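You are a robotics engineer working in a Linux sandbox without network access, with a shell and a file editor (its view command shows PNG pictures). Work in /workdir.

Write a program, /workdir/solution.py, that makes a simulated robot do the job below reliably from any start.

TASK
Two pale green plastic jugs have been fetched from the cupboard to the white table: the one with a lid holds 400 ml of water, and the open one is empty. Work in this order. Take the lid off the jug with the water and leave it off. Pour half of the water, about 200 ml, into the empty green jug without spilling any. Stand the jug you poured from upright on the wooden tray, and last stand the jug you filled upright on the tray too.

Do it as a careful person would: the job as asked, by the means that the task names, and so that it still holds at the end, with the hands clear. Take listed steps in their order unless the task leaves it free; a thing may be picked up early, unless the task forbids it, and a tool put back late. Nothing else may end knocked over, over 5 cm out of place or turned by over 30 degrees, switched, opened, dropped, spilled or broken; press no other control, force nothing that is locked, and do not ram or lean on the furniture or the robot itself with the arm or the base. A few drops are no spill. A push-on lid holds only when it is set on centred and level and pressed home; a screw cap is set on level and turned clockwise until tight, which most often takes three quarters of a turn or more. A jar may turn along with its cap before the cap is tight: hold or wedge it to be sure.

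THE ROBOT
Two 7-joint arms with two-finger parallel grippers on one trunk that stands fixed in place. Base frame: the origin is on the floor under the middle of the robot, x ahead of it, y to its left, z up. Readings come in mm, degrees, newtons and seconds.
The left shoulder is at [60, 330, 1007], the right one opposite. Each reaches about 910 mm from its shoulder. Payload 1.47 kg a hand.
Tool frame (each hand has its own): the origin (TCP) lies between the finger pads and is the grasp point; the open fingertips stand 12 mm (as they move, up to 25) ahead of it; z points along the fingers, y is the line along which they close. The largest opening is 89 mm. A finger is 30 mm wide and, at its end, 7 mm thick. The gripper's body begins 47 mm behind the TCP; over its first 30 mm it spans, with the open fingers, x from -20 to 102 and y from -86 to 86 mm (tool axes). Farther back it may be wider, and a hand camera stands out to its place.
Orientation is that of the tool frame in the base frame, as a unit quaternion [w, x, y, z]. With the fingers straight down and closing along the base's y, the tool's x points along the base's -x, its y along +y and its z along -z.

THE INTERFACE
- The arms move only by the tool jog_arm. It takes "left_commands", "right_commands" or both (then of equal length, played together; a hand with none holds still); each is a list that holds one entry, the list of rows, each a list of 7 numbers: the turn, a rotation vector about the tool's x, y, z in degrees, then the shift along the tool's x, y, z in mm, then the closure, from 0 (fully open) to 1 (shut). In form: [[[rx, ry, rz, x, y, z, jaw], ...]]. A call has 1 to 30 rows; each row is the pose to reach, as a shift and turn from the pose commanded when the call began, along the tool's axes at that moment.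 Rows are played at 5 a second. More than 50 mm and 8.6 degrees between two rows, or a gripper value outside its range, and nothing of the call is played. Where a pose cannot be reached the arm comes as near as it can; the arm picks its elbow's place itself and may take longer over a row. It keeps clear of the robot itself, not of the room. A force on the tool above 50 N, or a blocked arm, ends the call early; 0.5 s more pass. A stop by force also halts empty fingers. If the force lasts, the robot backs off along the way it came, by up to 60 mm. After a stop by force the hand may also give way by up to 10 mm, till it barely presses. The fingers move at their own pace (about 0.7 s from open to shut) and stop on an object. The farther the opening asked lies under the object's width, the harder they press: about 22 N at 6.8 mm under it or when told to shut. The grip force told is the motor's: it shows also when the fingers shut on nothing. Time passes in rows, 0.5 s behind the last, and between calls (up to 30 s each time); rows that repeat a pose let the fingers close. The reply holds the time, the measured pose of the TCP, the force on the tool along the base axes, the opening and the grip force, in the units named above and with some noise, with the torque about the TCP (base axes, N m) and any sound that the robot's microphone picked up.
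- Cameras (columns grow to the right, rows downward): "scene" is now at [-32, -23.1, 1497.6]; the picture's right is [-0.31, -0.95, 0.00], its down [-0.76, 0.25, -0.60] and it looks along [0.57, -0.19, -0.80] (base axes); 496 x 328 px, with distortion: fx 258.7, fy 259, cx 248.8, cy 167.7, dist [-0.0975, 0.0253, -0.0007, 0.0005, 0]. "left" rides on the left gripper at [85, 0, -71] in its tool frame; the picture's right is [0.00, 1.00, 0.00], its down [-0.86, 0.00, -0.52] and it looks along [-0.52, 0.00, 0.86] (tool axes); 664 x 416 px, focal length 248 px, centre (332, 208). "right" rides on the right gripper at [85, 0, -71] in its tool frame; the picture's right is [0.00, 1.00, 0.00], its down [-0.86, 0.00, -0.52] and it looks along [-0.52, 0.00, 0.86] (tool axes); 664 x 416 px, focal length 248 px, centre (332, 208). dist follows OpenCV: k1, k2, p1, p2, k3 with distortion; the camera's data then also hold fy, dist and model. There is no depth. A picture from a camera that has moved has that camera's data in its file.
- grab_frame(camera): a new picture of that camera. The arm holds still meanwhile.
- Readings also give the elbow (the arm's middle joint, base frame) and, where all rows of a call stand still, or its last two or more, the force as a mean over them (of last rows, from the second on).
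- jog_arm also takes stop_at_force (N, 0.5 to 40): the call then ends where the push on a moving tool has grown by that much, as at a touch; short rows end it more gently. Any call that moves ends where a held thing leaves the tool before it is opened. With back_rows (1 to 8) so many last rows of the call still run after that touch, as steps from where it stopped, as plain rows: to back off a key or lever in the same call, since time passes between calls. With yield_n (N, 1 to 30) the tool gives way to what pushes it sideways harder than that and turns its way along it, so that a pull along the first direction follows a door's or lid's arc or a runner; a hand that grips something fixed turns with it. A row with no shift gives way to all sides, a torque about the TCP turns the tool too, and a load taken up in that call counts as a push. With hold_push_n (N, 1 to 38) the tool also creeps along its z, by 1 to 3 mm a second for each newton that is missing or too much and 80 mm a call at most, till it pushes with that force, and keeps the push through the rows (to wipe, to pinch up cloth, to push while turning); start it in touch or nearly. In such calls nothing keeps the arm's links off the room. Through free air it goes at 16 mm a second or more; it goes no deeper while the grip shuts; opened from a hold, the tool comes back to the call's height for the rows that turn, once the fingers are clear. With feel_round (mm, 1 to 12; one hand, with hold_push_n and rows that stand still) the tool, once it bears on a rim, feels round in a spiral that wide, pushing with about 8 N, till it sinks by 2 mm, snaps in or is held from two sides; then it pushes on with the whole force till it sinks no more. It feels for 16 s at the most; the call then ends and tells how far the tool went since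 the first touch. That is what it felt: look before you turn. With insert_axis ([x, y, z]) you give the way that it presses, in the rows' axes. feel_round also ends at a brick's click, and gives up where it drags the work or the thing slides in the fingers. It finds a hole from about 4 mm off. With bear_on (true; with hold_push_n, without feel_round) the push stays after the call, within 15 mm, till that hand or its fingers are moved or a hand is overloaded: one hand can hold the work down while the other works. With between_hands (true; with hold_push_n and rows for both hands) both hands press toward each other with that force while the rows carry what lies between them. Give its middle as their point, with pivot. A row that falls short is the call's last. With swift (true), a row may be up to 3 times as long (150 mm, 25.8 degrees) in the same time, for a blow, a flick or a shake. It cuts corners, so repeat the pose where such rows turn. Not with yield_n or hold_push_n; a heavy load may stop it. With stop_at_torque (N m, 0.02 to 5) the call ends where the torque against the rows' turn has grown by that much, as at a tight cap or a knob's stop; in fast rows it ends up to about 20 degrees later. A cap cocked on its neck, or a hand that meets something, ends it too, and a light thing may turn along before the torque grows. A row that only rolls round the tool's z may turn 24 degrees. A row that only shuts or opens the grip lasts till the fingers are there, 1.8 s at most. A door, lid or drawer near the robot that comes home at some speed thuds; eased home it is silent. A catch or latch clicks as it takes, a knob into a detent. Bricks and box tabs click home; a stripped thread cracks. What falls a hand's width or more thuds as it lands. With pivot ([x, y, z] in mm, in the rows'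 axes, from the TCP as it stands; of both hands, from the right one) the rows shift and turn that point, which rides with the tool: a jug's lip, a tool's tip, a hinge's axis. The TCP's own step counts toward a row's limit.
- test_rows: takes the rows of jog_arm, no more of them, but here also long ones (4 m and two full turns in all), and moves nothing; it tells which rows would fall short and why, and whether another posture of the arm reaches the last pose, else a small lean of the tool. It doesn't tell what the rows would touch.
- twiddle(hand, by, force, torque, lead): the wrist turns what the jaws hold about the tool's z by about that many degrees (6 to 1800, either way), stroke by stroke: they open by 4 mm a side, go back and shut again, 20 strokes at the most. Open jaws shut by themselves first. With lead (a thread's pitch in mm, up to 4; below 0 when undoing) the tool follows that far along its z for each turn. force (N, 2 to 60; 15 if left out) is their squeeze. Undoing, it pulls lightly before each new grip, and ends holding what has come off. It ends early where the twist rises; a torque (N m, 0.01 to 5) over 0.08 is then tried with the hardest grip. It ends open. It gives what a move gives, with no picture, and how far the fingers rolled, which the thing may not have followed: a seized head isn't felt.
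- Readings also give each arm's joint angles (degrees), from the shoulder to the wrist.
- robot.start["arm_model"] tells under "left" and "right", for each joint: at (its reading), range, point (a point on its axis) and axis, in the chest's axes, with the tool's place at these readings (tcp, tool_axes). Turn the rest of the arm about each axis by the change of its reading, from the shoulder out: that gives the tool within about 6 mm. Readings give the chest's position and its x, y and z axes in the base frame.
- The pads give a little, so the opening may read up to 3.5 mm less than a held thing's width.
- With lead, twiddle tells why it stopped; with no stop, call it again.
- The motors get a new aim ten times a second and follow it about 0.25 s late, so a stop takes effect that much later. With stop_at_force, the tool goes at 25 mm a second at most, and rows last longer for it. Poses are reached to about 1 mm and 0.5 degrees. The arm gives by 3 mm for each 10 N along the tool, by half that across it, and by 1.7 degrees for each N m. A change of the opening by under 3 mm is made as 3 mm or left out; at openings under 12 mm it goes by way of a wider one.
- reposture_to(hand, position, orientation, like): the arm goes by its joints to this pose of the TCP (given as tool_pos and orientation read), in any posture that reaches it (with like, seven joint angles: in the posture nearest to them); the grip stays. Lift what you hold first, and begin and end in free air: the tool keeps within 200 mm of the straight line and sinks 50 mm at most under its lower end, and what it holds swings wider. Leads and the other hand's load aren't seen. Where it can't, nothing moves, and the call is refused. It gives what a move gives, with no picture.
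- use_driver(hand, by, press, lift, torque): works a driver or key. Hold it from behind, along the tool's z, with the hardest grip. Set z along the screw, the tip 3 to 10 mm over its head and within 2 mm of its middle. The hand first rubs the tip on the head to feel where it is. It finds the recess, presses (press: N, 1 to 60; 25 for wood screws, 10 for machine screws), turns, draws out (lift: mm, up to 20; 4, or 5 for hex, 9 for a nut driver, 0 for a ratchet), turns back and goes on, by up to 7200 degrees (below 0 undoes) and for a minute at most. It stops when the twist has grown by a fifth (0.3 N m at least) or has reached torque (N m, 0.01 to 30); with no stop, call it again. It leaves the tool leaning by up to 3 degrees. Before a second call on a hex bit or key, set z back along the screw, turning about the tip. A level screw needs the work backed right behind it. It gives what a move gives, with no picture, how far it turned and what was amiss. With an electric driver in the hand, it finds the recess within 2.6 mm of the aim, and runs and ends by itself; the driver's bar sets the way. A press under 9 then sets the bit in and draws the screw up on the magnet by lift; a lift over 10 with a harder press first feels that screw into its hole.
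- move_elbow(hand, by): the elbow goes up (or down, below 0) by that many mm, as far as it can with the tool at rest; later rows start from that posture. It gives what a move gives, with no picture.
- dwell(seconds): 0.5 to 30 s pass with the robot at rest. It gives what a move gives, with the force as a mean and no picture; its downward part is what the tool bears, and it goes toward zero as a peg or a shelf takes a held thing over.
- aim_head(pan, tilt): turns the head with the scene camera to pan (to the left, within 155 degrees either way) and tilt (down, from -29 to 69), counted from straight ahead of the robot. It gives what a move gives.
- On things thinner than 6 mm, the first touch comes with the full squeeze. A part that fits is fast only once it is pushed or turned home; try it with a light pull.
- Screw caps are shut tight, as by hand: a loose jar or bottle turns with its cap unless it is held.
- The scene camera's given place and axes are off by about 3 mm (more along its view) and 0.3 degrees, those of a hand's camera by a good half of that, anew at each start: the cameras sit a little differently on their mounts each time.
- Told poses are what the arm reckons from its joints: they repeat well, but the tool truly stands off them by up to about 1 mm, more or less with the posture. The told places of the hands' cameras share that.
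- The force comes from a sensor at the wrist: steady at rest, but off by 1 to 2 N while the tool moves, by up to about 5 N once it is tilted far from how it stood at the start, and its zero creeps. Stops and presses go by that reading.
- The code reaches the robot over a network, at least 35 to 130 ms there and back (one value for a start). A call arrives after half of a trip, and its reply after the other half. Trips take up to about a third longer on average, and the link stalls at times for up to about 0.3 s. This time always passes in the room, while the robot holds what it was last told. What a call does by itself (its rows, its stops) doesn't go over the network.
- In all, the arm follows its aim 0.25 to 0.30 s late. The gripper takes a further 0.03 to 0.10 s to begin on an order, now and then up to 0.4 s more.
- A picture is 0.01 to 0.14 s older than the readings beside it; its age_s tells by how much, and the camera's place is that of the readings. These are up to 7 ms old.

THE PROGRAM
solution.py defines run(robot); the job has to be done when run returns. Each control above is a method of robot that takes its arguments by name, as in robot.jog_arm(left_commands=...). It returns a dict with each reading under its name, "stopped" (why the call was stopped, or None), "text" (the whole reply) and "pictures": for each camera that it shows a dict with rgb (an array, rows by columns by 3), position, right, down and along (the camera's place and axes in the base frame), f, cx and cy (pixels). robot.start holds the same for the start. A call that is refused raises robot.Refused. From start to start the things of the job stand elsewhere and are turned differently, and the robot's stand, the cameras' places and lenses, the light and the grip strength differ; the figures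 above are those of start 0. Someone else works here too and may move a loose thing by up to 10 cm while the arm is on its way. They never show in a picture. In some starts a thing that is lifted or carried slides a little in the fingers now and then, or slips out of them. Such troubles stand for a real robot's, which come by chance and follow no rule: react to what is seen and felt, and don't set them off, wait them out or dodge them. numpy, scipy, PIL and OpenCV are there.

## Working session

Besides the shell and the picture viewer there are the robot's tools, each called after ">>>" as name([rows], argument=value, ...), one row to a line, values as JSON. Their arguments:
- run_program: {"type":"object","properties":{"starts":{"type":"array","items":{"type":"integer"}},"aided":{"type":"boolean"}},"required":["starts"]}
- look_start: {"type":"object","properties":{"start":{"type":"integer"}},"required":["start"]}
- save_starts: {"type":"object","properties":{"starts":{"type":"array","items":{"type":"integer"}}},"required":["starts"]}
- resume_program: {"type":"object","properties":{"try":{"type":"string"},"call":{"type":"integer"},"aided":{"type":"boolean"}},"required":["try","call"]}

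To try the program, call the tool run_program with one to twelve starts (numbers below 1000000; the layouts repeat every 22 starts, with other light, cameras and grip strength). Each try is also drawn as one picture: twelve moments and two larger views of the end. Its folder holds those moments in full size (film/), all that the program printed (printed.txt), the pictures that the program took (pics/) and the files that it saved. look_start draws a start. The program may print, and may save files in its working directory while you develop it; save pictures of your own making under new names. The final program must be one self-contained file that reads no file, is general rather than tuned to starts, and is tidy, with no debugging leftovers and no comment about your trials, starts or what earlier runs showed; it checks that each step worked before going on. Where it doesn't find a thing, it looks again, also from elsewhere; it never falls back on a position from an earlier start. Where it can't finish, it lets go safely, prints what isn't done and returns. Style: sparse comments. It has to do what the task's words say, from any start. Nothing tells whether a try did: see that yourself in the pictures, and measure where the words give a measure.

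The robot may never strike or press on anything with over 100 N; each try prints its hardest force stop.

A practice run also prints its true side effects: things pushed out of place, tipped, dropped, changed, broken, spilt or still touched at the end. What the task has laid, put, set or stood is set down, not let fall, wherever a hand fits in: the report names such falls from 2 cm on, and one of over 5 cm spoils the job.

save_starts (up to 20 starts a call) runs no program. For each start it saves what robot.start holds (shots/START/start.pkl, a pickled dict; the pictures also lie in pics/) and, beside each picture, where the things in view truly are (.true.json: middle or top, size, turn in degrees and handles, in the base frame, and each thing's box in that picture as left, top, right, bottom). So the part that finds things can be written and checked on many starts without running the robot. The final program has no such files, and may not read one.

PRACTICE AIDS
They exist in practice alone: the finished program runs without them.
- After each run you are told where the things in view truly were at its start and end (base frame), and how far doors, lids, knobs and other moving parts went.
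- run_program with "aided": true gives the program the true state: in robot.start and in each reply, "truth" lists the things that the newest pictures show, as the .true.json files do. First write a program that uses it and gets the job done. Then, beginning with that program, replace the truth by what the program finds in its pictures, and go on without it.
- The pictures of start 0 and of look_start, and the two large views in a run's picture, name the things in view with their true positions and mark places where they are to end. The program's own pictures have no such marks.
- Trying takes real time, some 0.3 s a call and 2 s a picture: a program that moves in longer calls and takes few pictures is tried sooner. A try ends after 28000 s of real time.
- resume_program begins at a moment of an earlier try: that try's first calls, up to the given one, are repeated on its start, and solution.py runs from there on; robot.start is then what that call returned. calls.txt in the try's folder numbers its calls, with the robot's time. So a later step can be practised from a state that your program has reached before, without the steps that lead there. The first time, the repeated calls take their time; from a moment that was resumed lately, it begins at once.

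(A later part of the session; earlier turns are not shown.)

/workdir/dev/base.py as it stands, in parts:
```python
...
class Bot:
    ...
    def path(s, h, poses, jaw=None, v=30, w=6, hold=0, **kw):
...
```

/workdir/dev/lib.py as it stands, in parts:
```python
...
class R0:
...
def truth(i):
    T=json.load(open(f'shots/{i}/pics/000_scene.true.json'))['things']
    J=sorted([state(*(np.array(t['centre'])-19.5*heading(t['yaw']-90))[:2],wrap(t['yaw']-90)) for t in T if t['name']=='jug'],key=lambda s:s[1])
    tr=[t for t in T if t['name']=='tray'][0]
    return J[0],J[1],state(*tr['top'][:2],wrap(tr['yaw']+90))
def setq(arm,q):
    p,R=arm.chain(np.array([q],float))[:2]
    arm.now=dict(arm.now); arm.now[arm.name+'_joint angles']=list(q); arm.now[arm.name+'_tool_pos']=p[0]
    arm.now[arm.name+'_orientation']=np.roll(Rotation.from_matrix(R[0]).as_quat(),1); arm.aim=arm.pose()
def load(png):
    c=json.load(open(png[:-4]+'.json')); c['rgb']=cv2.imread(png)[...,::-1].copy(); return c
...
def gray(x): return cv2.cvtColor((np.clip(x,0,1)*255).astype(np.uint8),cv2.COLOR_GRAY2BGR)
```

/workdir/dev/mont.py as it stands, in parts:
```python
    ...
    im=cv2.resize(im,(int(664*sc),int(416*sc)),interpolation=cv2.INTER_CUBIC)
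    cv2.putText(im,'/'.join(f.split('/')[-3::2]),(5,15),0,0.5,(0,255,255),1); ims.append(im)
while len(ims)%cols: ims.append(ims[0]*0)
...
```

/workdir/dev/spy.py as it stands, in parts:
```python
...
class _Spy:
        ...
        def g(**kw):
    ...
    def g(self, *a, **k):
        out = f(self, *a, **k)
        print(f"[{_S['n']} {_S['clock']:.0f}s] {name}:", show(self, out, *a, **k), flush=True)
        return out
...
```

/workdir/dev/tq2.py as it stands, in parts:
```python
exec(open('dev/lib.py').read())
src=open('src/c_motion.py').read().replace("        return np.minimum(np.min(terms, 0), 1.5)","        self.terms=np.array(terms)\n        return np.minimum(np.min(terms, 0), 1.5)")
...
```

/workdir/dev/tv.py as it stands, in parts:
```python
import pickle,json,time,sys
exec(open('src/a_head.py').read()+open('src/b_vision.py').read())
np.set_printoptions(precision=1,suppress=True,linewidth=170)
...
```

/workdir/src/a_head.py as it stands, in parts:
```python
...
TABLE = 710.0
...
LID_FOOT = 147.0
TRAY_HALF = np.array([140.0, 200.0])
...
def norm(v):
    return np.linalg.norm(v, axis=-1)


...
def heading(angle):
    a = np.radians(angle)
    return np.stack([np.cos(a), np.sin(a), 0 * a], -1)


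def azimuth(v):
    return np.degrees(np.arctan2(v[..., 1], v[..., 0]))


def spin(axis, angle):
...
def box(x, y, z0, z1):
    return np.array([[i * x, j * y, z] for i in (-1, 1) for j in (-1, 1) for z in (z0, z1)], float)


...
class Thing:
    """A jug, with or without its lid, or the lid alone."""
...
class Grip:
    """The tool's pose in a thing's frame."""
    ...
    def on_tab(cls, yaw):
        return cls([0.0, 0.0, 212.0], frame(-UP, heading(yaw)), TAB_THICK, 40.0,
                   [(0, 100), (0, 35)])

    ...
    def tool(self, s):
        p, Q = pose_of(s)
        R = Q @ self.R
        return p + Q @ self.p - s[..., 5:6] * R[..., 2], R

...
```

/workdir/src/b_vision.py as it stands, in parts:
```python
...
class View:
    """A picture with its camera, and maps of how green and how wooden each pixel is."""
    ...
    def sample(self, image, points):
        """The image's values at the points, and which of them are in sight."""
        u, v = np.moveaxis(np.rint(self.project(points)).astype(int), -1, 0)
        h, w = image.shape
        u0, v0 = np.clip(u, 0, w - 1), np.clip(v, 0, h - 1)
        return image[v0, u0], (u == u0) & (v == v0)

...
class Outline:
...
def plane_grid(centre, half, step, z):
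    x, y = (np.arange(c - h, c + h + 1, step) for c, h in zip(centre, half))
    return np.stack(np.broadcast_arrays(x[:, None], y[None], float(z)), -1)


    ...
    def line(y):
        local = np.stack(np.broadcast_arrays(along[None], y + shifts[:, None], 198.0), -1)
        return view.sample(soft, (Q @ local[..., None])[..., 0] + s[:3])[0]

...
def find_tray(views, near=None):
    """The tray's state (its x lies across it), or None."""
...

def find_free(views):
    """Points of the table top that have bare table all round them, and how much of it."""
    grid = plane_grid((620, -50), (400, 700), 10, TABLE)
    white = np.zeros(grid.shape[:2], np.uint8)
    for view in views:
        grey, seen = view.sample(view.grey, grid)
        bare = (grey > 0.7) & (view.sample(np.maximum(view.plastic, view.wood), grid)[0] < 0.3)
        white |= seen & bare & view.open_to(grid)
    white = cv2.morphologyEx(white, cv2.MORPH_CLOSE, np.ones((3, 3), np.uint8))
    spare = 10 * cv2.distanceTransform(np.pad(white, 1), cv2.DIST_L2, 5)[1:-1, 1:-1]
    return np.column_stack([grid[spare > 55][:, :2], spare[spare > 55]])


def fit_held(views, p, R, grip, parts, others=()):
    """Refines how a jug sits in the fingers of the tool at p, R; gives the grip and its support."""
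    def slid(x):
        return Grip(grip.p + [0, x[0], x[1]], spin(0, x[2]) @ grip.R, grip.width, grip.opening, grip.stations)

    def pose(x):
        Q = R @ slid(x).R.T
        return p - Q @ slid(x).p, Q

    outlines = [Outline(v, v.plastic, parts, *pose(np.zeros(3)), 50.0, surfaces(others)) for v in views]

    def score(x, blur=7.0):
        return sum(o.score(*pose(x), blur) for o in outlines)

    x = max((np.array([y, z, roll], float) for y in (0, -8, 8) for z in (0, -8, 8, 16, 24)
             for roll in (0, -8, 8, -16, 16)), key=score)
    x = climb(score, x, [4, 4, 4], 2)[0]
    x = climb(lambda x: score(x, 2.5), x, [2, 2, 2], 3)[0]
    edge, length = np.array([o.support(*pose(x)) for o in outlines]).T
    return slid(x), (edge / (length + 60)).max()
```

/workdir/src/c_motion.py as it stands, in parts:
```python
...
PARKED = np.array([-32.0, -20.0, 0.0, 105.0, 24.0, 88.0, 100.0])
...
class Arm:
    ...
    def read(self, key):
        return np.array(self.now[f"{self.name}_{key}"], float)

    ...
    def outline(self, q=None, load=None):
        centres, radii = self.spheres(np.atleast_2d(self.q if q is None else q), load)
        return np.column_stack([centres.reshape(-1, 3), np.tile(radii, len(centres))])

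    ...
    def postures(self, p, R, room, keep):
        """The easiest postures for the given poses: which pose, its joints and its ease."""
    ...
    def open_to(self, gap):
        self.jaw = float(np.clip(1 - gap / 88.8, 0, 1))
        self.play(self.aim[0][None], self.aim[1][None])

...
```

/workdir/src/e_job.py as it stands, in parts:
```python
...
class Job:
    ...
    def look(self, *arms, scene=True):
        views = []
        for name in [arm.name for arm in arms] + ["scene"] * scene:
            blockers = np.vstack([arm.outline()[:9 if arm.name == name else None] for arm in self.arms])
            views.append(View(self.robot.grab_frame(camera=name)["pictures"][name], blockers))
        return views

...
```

View /workdir/runs/018_start4/film.png

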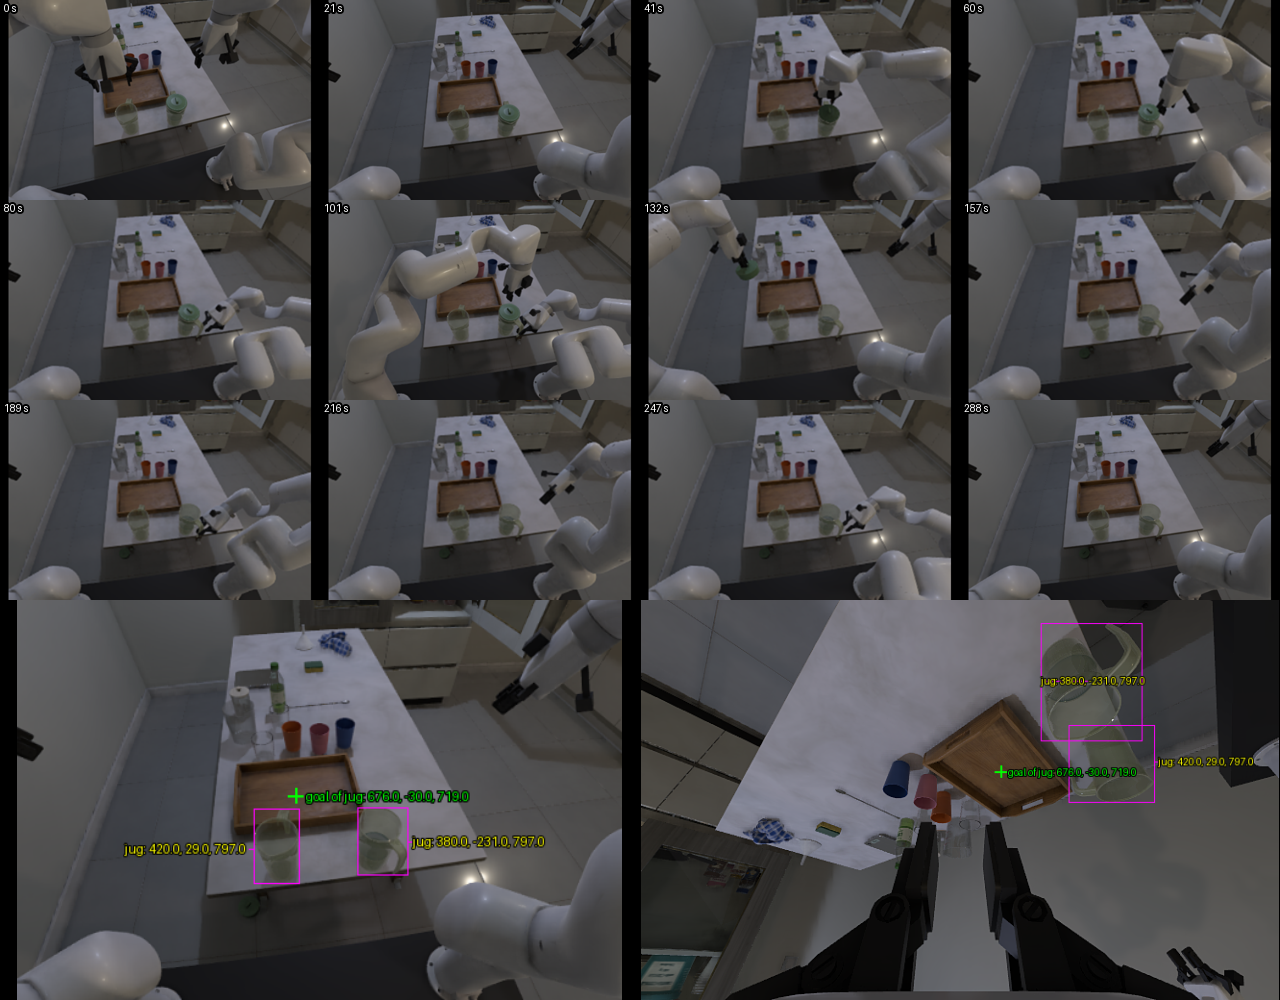

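View /workdir/runs/018_start6/film.png

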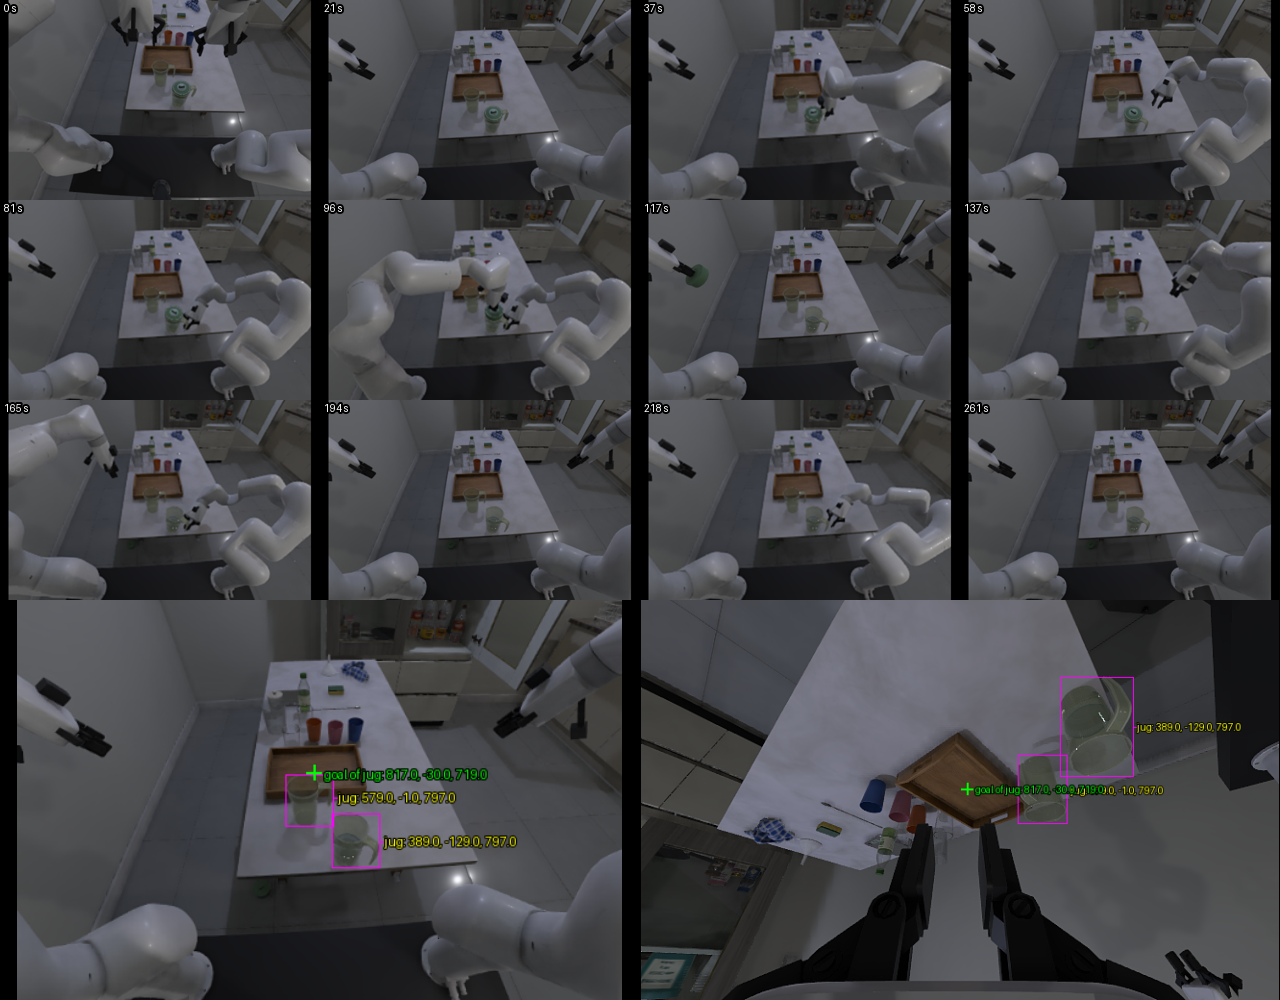

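```bash
cd /workdir; cat > dev/tl.py <<'E'
exec(open('dev/lib.py').read())
ims=[]
job=None
for i in range(22):
    r=R0(i)
    if job is None: job=Job(r)
    A,B,T=truth(i)
    job.full,job.empty=Thing('full',A),Thing('empty',B); job.things=[job.full,job.empty]; job.tray=T
    V=[View(r.start['pictures'][c]) for c in ('scene','left','right')]
    free=find_free(V)
    im=np.full((270,330,3),255,np.uint8)
    def px(p): return (int((650-p[1])/4),int((1150-p[0])/4))
    arm=job.arms[0]; g=Grip.on_tab(0.0)
    for a in job.arms: setq(a,PARKED)
    room=job.room(arm)
    pl=np.repeat(free,6,0); S=np.zeros((len(pl),6)); S[:,:2]=pl[:,:2]; S[:,2]=TABLE-LID_FOOT; S[:,3]=arm.rng.uniform(-180,180,len(pl))
    pick,q,e=arm.postures(*g.tool(S),room,len(pl))
    E=np.full(len(free),-9.); np.maximum.at(E,pick//6,e)
    for f,e in zip(free,E):
        ok=min(norm(f[:2]-A[:2]),norm(f[:2]-B[:2]))>125
        cv2.circle(im,px(f),1,(0,170,0) if e>0.7 and ok else (0,200,255) if e>0.25 and ok else (200,200,200),-1)
    for s in (A,B):
        cv2.circle(im,px(s),13,(0,0,0),1); cv2.line(im,px(s),px(s[:3]+95*heading(s[3])),(0,0,0),1)
    cv2.polylines(im,[np.array([px(p) for p in box(*TRAY_HALF,0,0)[[0,2,6,4]]@spin(2,T[3]).T+T[:3]])],True,(0,80,160),1)
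    cv2.putText(im,str(i),(5,20),0,0.6,(0,0,0),1); ims.append(im[20:230])
ims+=[ims[0]*0]*2
cv2.imwrite('dev/o.png',np.vstack([np.hstack(ims[k:k+4]) for k in range(0,24,4)]))
E
python3 dev/tl.py
```

```text
(no output)
```

View /workdir/dev/o.png

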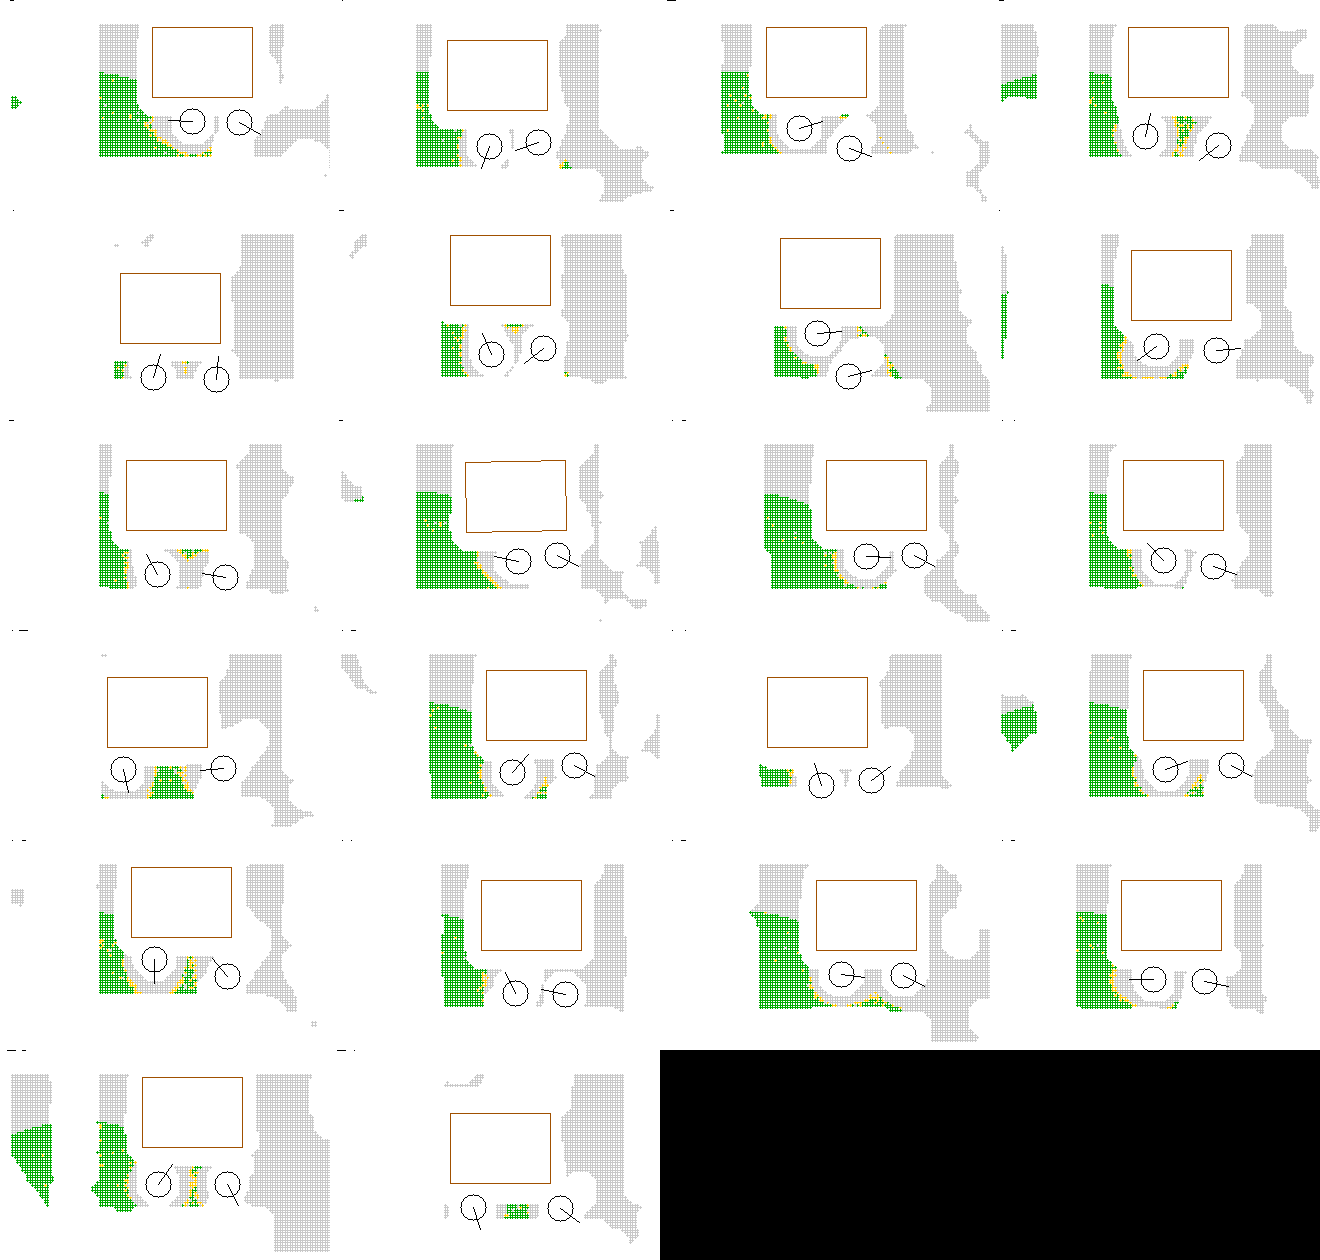

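```bash
cd /workdir; grep -h -E "Trouble|close_in: False|REFUSED|SOUND" runs/018_start[1235789]/printed.txt | cut -c1-150 | sort | uniq -c; ls runs/018_start4/pics | head -12; cat > dev/tf.py <<'E'
exec(open('dev/lib.py').read())
job=Job(R0(0))
for a in job.arms: setq(a,PARKED)
ims=[]
for run in sys.argv[1:]:
    fs=sorted(glob.glob(run+'/pics/*.png')); fs=[f for f in fs if not os.path.basename(f).startswith('000')][:3]
    V=[View(load(f),np.vstack([a.outline()[:9 if a.name in f else None] for a in job.arms])) for f in fs]
    grid=plane_grid((620,-50),(400,700),4,TABLE)[::-1,::-1]
    row=[]
    for v in V:
        g,seen=v.sample(v.grey,grid); im=gray(g*0.8); im[~seen]=(60,0,0); im[seen&~v.open_to(grid)]//=np.array([1,1,3],np.uint8); row.append(im)
    f=find_free(V)
    im=row[-1].copy()
    for p in f: cv2.circle(im,(int((650-p[1])/4),int((1020-p[0])/4)),0,(0,0,255),-1)
    ims.append(np.hstack(row+[im]))
cv2.imwrite('dev/o.png',np.vstack(ims))
E
python3 dev/tf.py runs/017_start0 runs/018_start[13467]
```

```text
      1    SOUND 43 {'heard': 'pop'}
      1    SOUND 57 {'heard': 'pop'}
      1    SOUND 58 {'heard': 'pop'}
      1    SOUND 59 {'heard': 'pop'}
      1    SOUND 60 {'heard': 'pop'}
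      1    SOUND 61 {'heard': 'pop'}
000_left.json
000_left.png
000_right.json
000_right.png
000_scene.json
000_scene.png
009_left.json
009_left.png
010_right.json
010_right.png
011_scene.json
011_scene.png
```

View /workdir/dev/o.png

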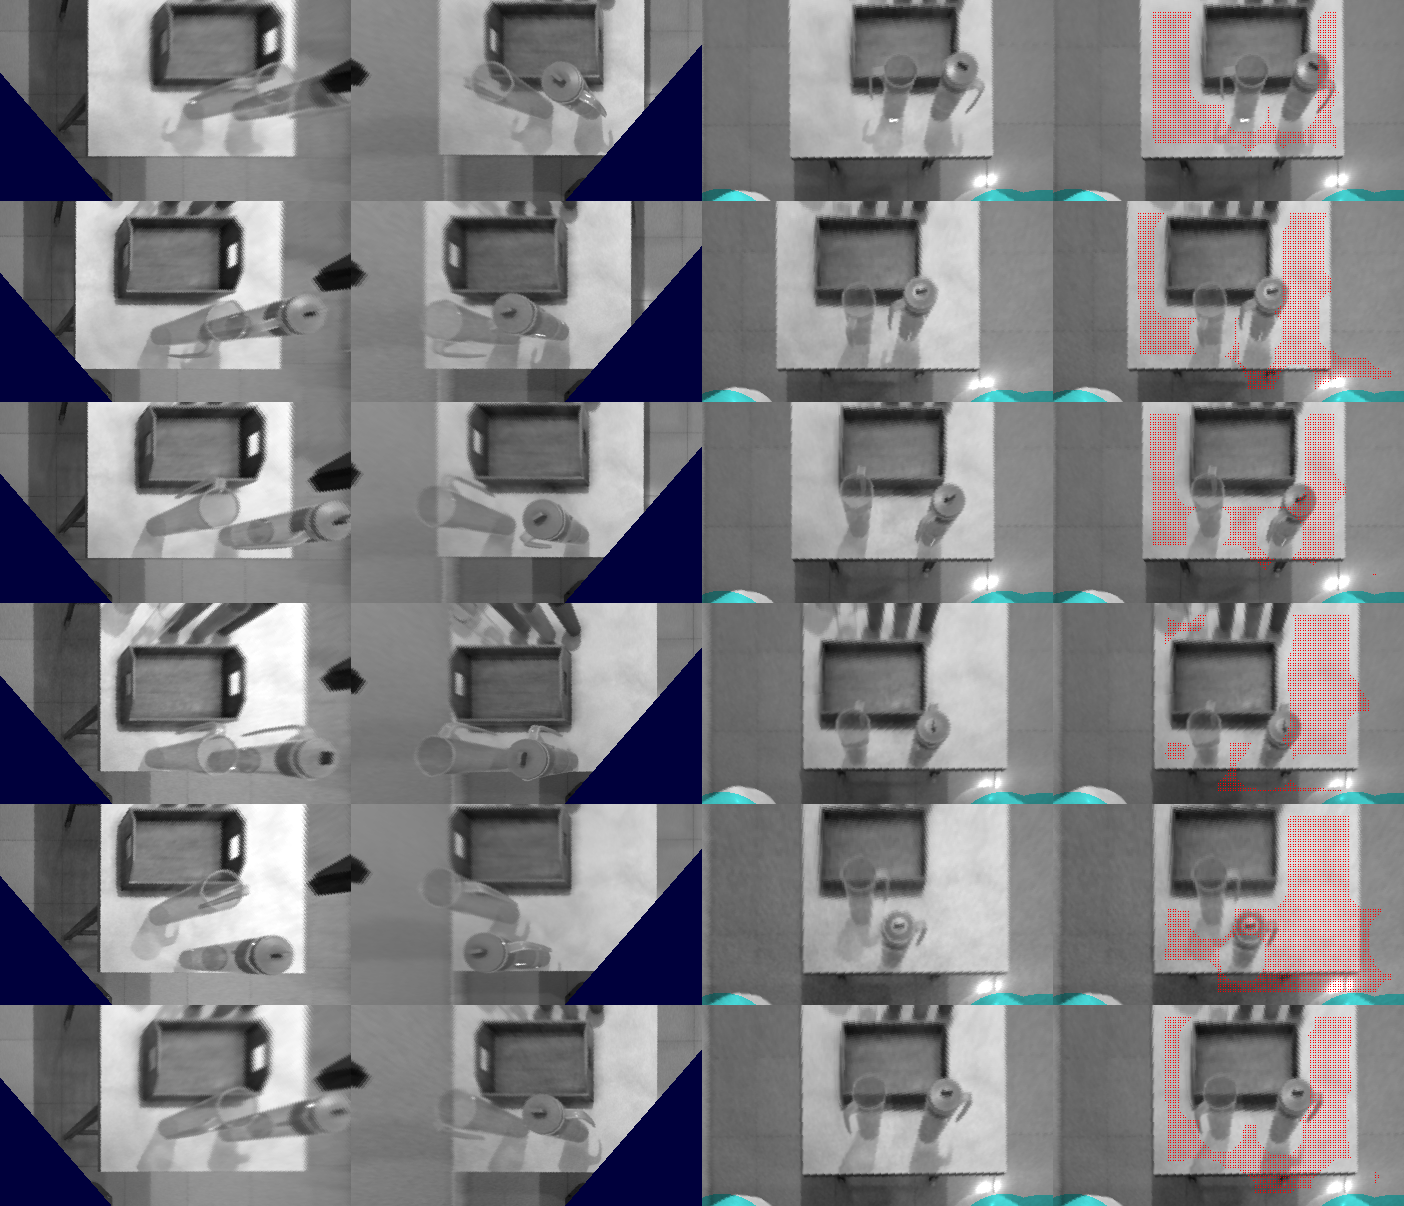

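```bash
cd /workdir; python3 - <<'E'
s=open('src/b_vision.py').read()
old=s[s.index("def find_free(views):"):s.index("def fit_held(")]
new='''def find_free(views):
    """Points of the table top that have bare table all round them, and how much of it."""
    grid = plane_grid((620, -50), (400, 700), 10, TABLE)
    total, count, bare = 0.0, 0, False
    for view in views:
        grey, seen = view.sample(view.grey, grid)
        seen &= view.open_to(grid)
        total, count = total + np.minimum(grey, 1) * seen, count + seen
        bare |= seen & (view.sample(np.maximum(view.plastic, view.wood), grid)[0] < 0.3)
    # From one side the floor may shine as brightly as the table, so the views have to agree.
    white = (bare & (count > 1) & (total > 0.74 * count)).astype(np.uint8)
    white = cv2.morphologyEx(white, cv2.MORPH_CLOSE, np.ones((3, 3), np.uint8))
    spare = 10 * cv2.distanceTransform(np.pad(white, 1), cv2.DIST_L2, 5)[1:-1, 1:-1]
    return np.column_stack([grid[spare > 55][:, :2], spare[spare > 55]])


'''
s=s.replace(old,new)
open('src/b_vision.py','w').write(s)
s=open('dev/tf.py').read()
s=s.replace("ims.append(np.hstack(row+[im]))","ims.append(im)").replace("cv2.imwrite('dev/o.png',np.vstack(ims))","ims+=[ims[0]*0]*(-len(ims)%4)\ncv2.imwrite('dev/o.png',np.vstack([np.hstack(ims[k:k+4]) for k in range(0,len(ims),4)]))")
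open('dev/tf.py','w').write(s)
E
python3 dev/tf.py runs/017_start0 runs/018_start*
```

```text
(no output)
```

View /workdir/dev/o.png

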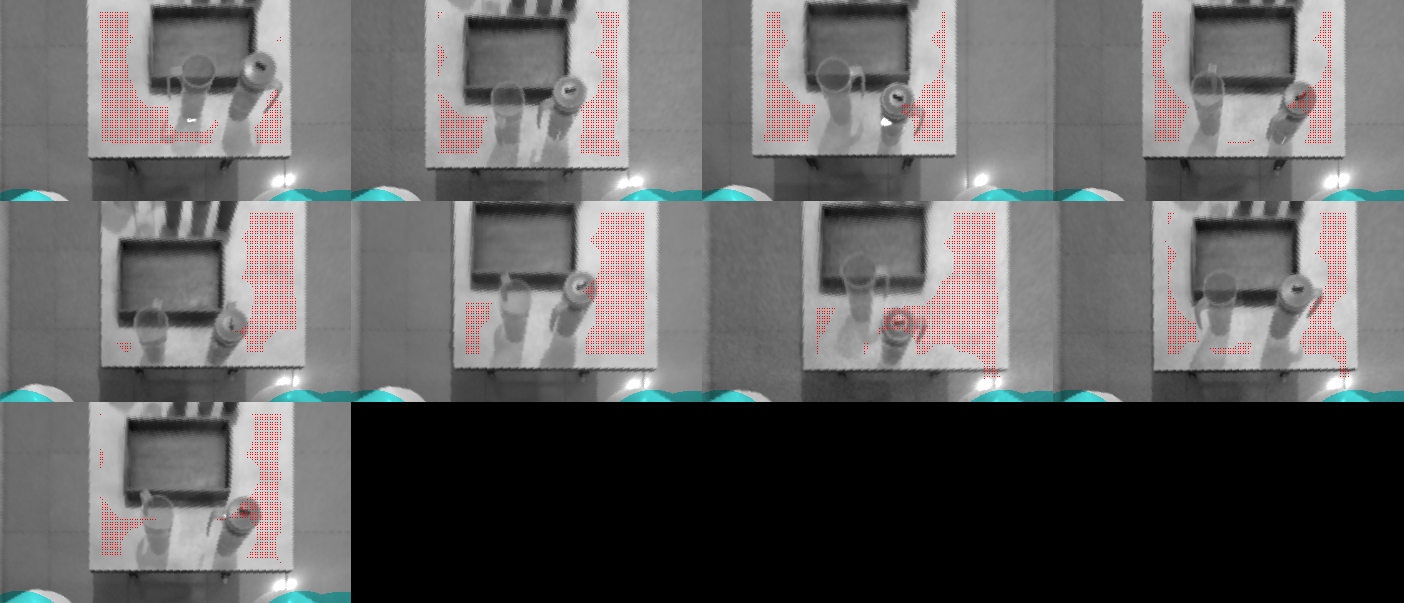

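```bash
cd /workdir; python3 - <<'E'
s=open('src/b_vision.py').read()
old=s[s.index("def find_free(views):"):s.index("def fit_held(")]
new='''def find_edge(views, centre, outward):
    """The table's edge on one side of a point: its outward normal, and how far off it lies."""
    reach, along = np.arange(170.0, 700.0, 5), np.arange(-300.0, 301.0, 15)
    edges = []
    for angle in outward + np.arange(-6, 7, 1.5):
        normal, drop = heading(angle), 0.0
        lines = centre + reach[:, None, None] * normal + along[:, None] * heading(angle + 90)
        for view in views:
            (inner, _), (outer, seen) = (view.sample(view.grey, lines + k * normal) for k in (-12, 12))
            drop = drop + np.clip((inner - outer) * seen, -0.25, 0.25).mean(1)
        edges.append((drop.max(), angle, reach[drop > 0.9 * drop.max()].min(initial=reach[-1])))
    _, angle, distance = max(edges)
    return heading(angle), distance


def find_free(views, tray):
    """Points of the table top that have bare table all round them, and how much of it."""
    grid = plane_grid((620, -50), (400, 700), 10, TABLE)
    white = np.zeros(grid.shape[:2], np.uint8)
    for view in views:
        grey, seen = view.sample(view.grey, grid)
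        bare = (grey > 0.66) & (view.sample(np.maximum(view.plastic, view.wood), grid)[0] < 0.3)
        white |= seen & bare & view.open_to(grid)
    white = cv2.morphologyEx(white, cv2.MORPH_CLOSE, np.ones((3, 3), np.uint8))
    for outward in (90, 180, 270):
        normal, distance = find_edge(views, tray[:3], outward)
        white &= (grid - tray[:3]) @ normal < distance
    spare = 10 * cv2.distanceTransform(np.pad(white, 1), cv2.DIST_L2, 5)[1:-1, 1:-1]
    return np.column_stack([grid[spare > 55][:, :2], spare[spare > 55]])


'''
s=s.replace(old,new)
open('src/b_vision.py','w').write(s)
s=open('dev/tf.py').read()
s=s.replace("f=find_free(V)","T=find_tray(V); f=find_free(V,T); print(run,[(round(float(azimuth(n)),1),d) for o in (90,180,270) for n,d in [find_edge(V,T[:3],o)]])")
s=s.replace("for run in sys.argv[1:]:\n","for run in sys.argv[1:]:\n").replace("fs=[f for f in fs if not os.path.basename(f).startswith('000')][:3]","fs=([f for f in fs if not os.path.basename(f).startswith('000')] or fs)[:3]")
open('dev/tf.py','w').write(s)
E
python3 dev/tf.py runs/017_start0 runs/018_start* shots/9 shots/1? shots/2[01]
```

```text
runs/017_start0 [(90.0, np.float64(445.0)), (180.0, np.float64(415.0)), (-90.0, np.float64(360.0))]
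runs/018_start1 [(90.0, np.float64(365.0)), (180.0, np.float64(410.0)), (-90.0, np.float64(445.0))]
runs/018_start2 [(90.0, np.float64(425.0)), (180.0, np.float64(415.0)), (-91.5, np.float64(385.0))]
runs/018_start3 [(90.0, np.float64(405.0)), (180.0, np.float64(415.0)), (-90.0, np.float64(400.0))]
runs/018_start4 [(90.0, np.float64(265.0)), (180.0, np.float64(495.0)), (-88.5, np.float64(540.0))]
runs/018_start5 [(90.0, np.float64(275.0)), (-178.5, np.float64(470.0)), (-88.5, np.float64(535.0))]
runs/018_start6 [(90.0, np.float64(265.0)), (180.0, np.float64(475.0)), (-90.0, np.float64(540.0))]
runs/018_start7 [(90.0, np.float64(355.0)), (180.0, np.float64(415.0)), (-90.0, np.float64(450.0))]
runs/018_start8 [(90.0, np.float64(350.0)), (180.0, np.float64(415.0)), (-88.5, np.float64(460.0))]
shots/9 [(90.0, np.float64(435.0)), (-178.5, np.float64(415.0)), (-90.0, np.float64(365.0))]
shots/10 [(90.0, np.float64(455.0)), (178.5, np.float64(425.0)), (-90.0, np.float64(345.0))]
shots/11 [(91.5, np.float64(380.0)), (180.0, np.float64(415.0)), (-91.5, np.float64(435.0))]
shots/12 [(91.5, np.float64(280.0)), (-178.5, np.float64(385.0)), (-88.5, np.float64(530.0))]
shots/13 [(90.0, np.float64(470.0)), (180.0, np.float64(415.0)), (-91.5, np.float64(340.0))]
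shots/14 [(90.0, np.float64(245.0)), (-178.5, np.float64(335.0)), (-90.0, np.float64(560.0))]
shots/15 [(90.0, np.float64(455.0)), (180.0, np.float64(415.0)), (-88.5, np.float64(350.0))]Traceback (most recent call last):
  File "/workdir/dev/tf.py", line 12, in <module>
    T=find_tray(V); f=find_free(V,T); print(run,[(round(float(azimuth(n)),1),d) for o in (90,180,270) for n,d in [find_edge(V,T[:3],o)]])
                      ~~~~~~~~~^^^^^
  File "<string>", line 460, in find_free
TypeError: 'NoneType' object is not subscriptable
```

View /workdir/dev/o.png

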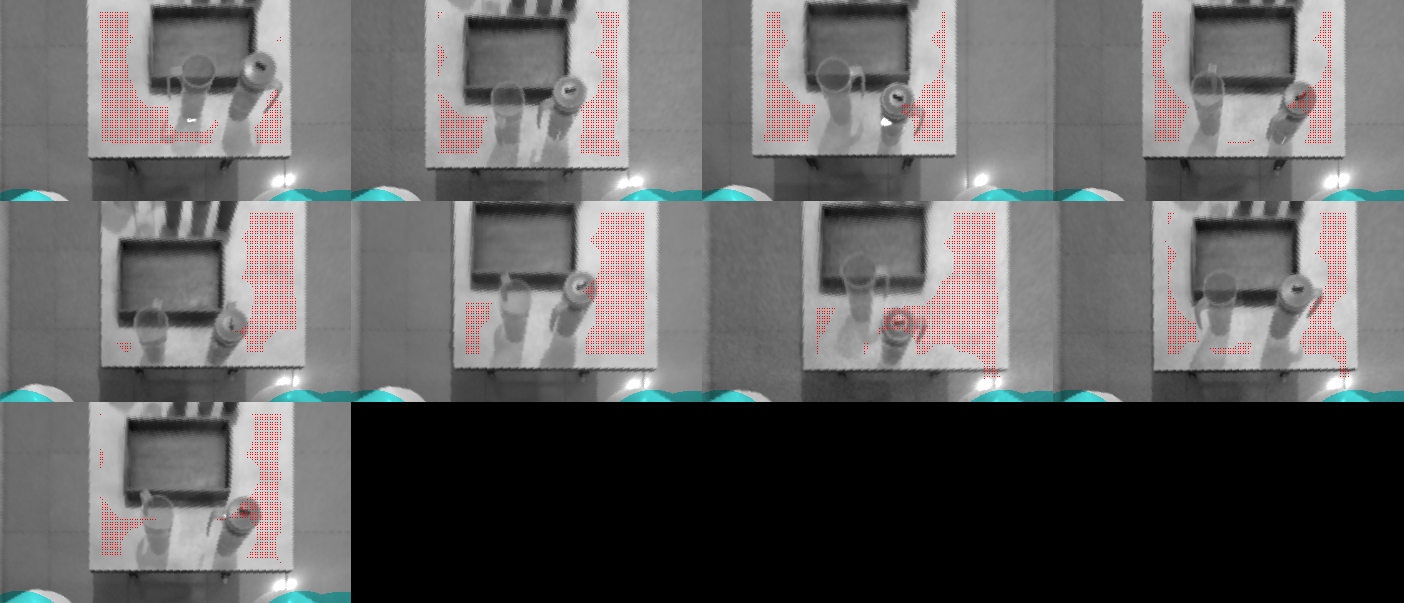

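```bash
cd /workdir; cat > dev/tf2.py <<'E'
exec(open('dev/lib.py').read())
np.set_printoptions(precision=2)
for run in sys.argv[1:]:
    fs=sorted(glob.glob(run+'/pics/*.png')); fs=([f for f in fs if not os.path.basename(f).startswith('000')] or fs)[:3]
    V=[View(load(f)) for f in fs]; T=find_tray(V)
    reach, along = np.arange(280.0, 560.0, 10), np.arange(-300.0, 301.0, 15)
    normal=heading(180); lines = T[:3] + reach[:, None, None] * normal + along[:, None] * heading(270)
    print(reach.astype(int))
    for view in V:
        (inner, _), (outer, seen) = (view.sample(view.grey, lines + k * normal) for k in (-12, 12))
        print((100*np.clip((inner - outer) * seen, -0.25, 0.25).mean(1)).astype(int))
E
python3 dev/tf2.py runs/018_start4 runs/018_start6 runs/018_start1
```

```text
[280 290 300 310 320 330 340 350 360 370 380 390 400 410 420 430 440 450 460 470 480 490 500 510 520 530 540 550]
[ 1  2  2 -1  2  1 -1  0  1  0  0  1  0  1  0  0  0  0  0  0  0  6 20 19 -5 -5 -4  0]
[ 1  1  1  0  5  6  8  1  1  1  0  0  0  0 -1  0  0  0  0  0  0  0 17 16  1  1  0  0]
[ 0 -1  3 23 23  6 -5 -1  1  2  0 -1 -1  0  0  0  0  0  0  2  3 13 13  1  0  0 -1  0]
[280 290 300 310 320 330 340 350 360 370 380 390 400 410 420 430 440 450 460 470 480 490 500 510 520 530 540 550]
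[-2  0  0  0  0  1  4  5  6  6  4  1  0  0  0  1  0 -5  4  6 14  0  0  0  0  0  0  1]
[ 0  0  1  2  3  3  0  3  4  5  5  5  2 -1 -1  0 -2  3 12 15  1  0  0  0  0  1  0 -1]
[ 2  0  0  0  0 -1  0  1  0 -2 -2  0  0  0 -1 -1 -1  1 23 23 20 -6 -1  1  1  0  0  0]
[280 290 300 310 320 330 340 350 360 370 380 390 400 410 420 430 440 450 460 470 480 490 500 510 520 530 540 550]
[ 0  0 -4 -8 -8 -4  1  4  5  0 -6 -2  0 14 15 16  0  0  1  0  1  0  0  0  0  0  0  0]
[-1 -2 -3 -8 -7 -2  1  4  5 -1 -4  0  0 20 23 22  0  0  1  1  0  1  0 -1 -1  0  0  0]
[ -1  -1   0   0   0   0   1   1   0   0   0   0   0  24  25  22 -13  -1   2   3   1  -1  -1   0   0   0   0  -1]
```

```bash
cd /workdir; python3 - <<'E'
s=open('src/b_vision.py').read()
s=s.replace('''        edges.append((drop.max(), angle, reach[drop > 0.9 * drop.max()].min(initial=reach[-1])))
''','''        first = np.argmax(drop >= min(0.6 * drop.max(), 0.22))
        edges.append((drop[first:first + 5].max(), angle, reach[first] + 6))
''')
open('src/b_vision.py','w').write(s)
s=open('dev/tf.py').read()
s=s.replace("T=find_tray(V); f=","T=truth(int(run.split('/')[1]))[2] if 'shots' in run else find_tray(V); f=").replace("(round(float(azimuth(n)),1),d)","(round(float(azimuth(n)),1),int(d))")
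open('dev/tf.py','w').write(s)
E
python3 dev/tf.py runs/017_start0 runs/018_start* shots/9 shots/1? shots/2[01]
```

```text
runs/017_start0 [(90.0, 446), (180.0, 416), (-90.0, 356)]
runs/018_start1 [(90.0, 361), (180.0, 416), (-90.0, 436)]
runs/018_start2 [(90.0, 421), (180.0, 416), (-91.5, 381)]
runs/018_start3 [(90.0, 401), (180.0, 416), (-90.0, 401)]
runs/018_start4 [(90.0, 271), (177.0, 496), (-88.5, 536)]
runs/018_start5 [(90.0, 271), (-178.5, 466), (-88.5, 526)]
runs/018_start6 [(90.0, 266), (178.5, 466), (-90.0, 536)]
runs/018_start7 [(90.0, 356), (180.0, 411), (-90.0, 446)]
runs/018_start8 [(90.0, 346), (180.0, 416), (-88.5, 456)]
shots/9 [(90.0, 436), (-178.5, 406), (-90.0, 371)]
shots/10 [(90.0, 456), (178.5, 416), (-90.0, 346)]
shots/11 [(91.5, 376), (180.0, 416), (-91.5, 426)]
shots/12 [(90.0, 271), (-178.5, 386), (-87.0, 526)]
shots/13 [(90.0, 466), (180.0, 416), (-91.5, 336)]
shots/14 [(91.5, 271), (-178.5, 336), (-87.0, 526)]
shots/15 [(90.0, 456), (180.0, 416), (-90.0, 351)]
shots/16 [(90.0, 371), (180.0, 411), (-93.0, 176)]
shots/17 [(91.5, 396), (-178.5, 411), (-90.0, 406)]
shots/18 [(90.0, 471), (180.0, 411), (-90.0, 336)]
shots/19 [(90.0, 416), (180.0, 411), (-90.0, 386)]
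shots/20 [(91.5, 416), (-178.5, 411), (-90.0, 396)]
shots/21 [(90.0, 271), (-178.5, 321), (-91.5, 536)]
```

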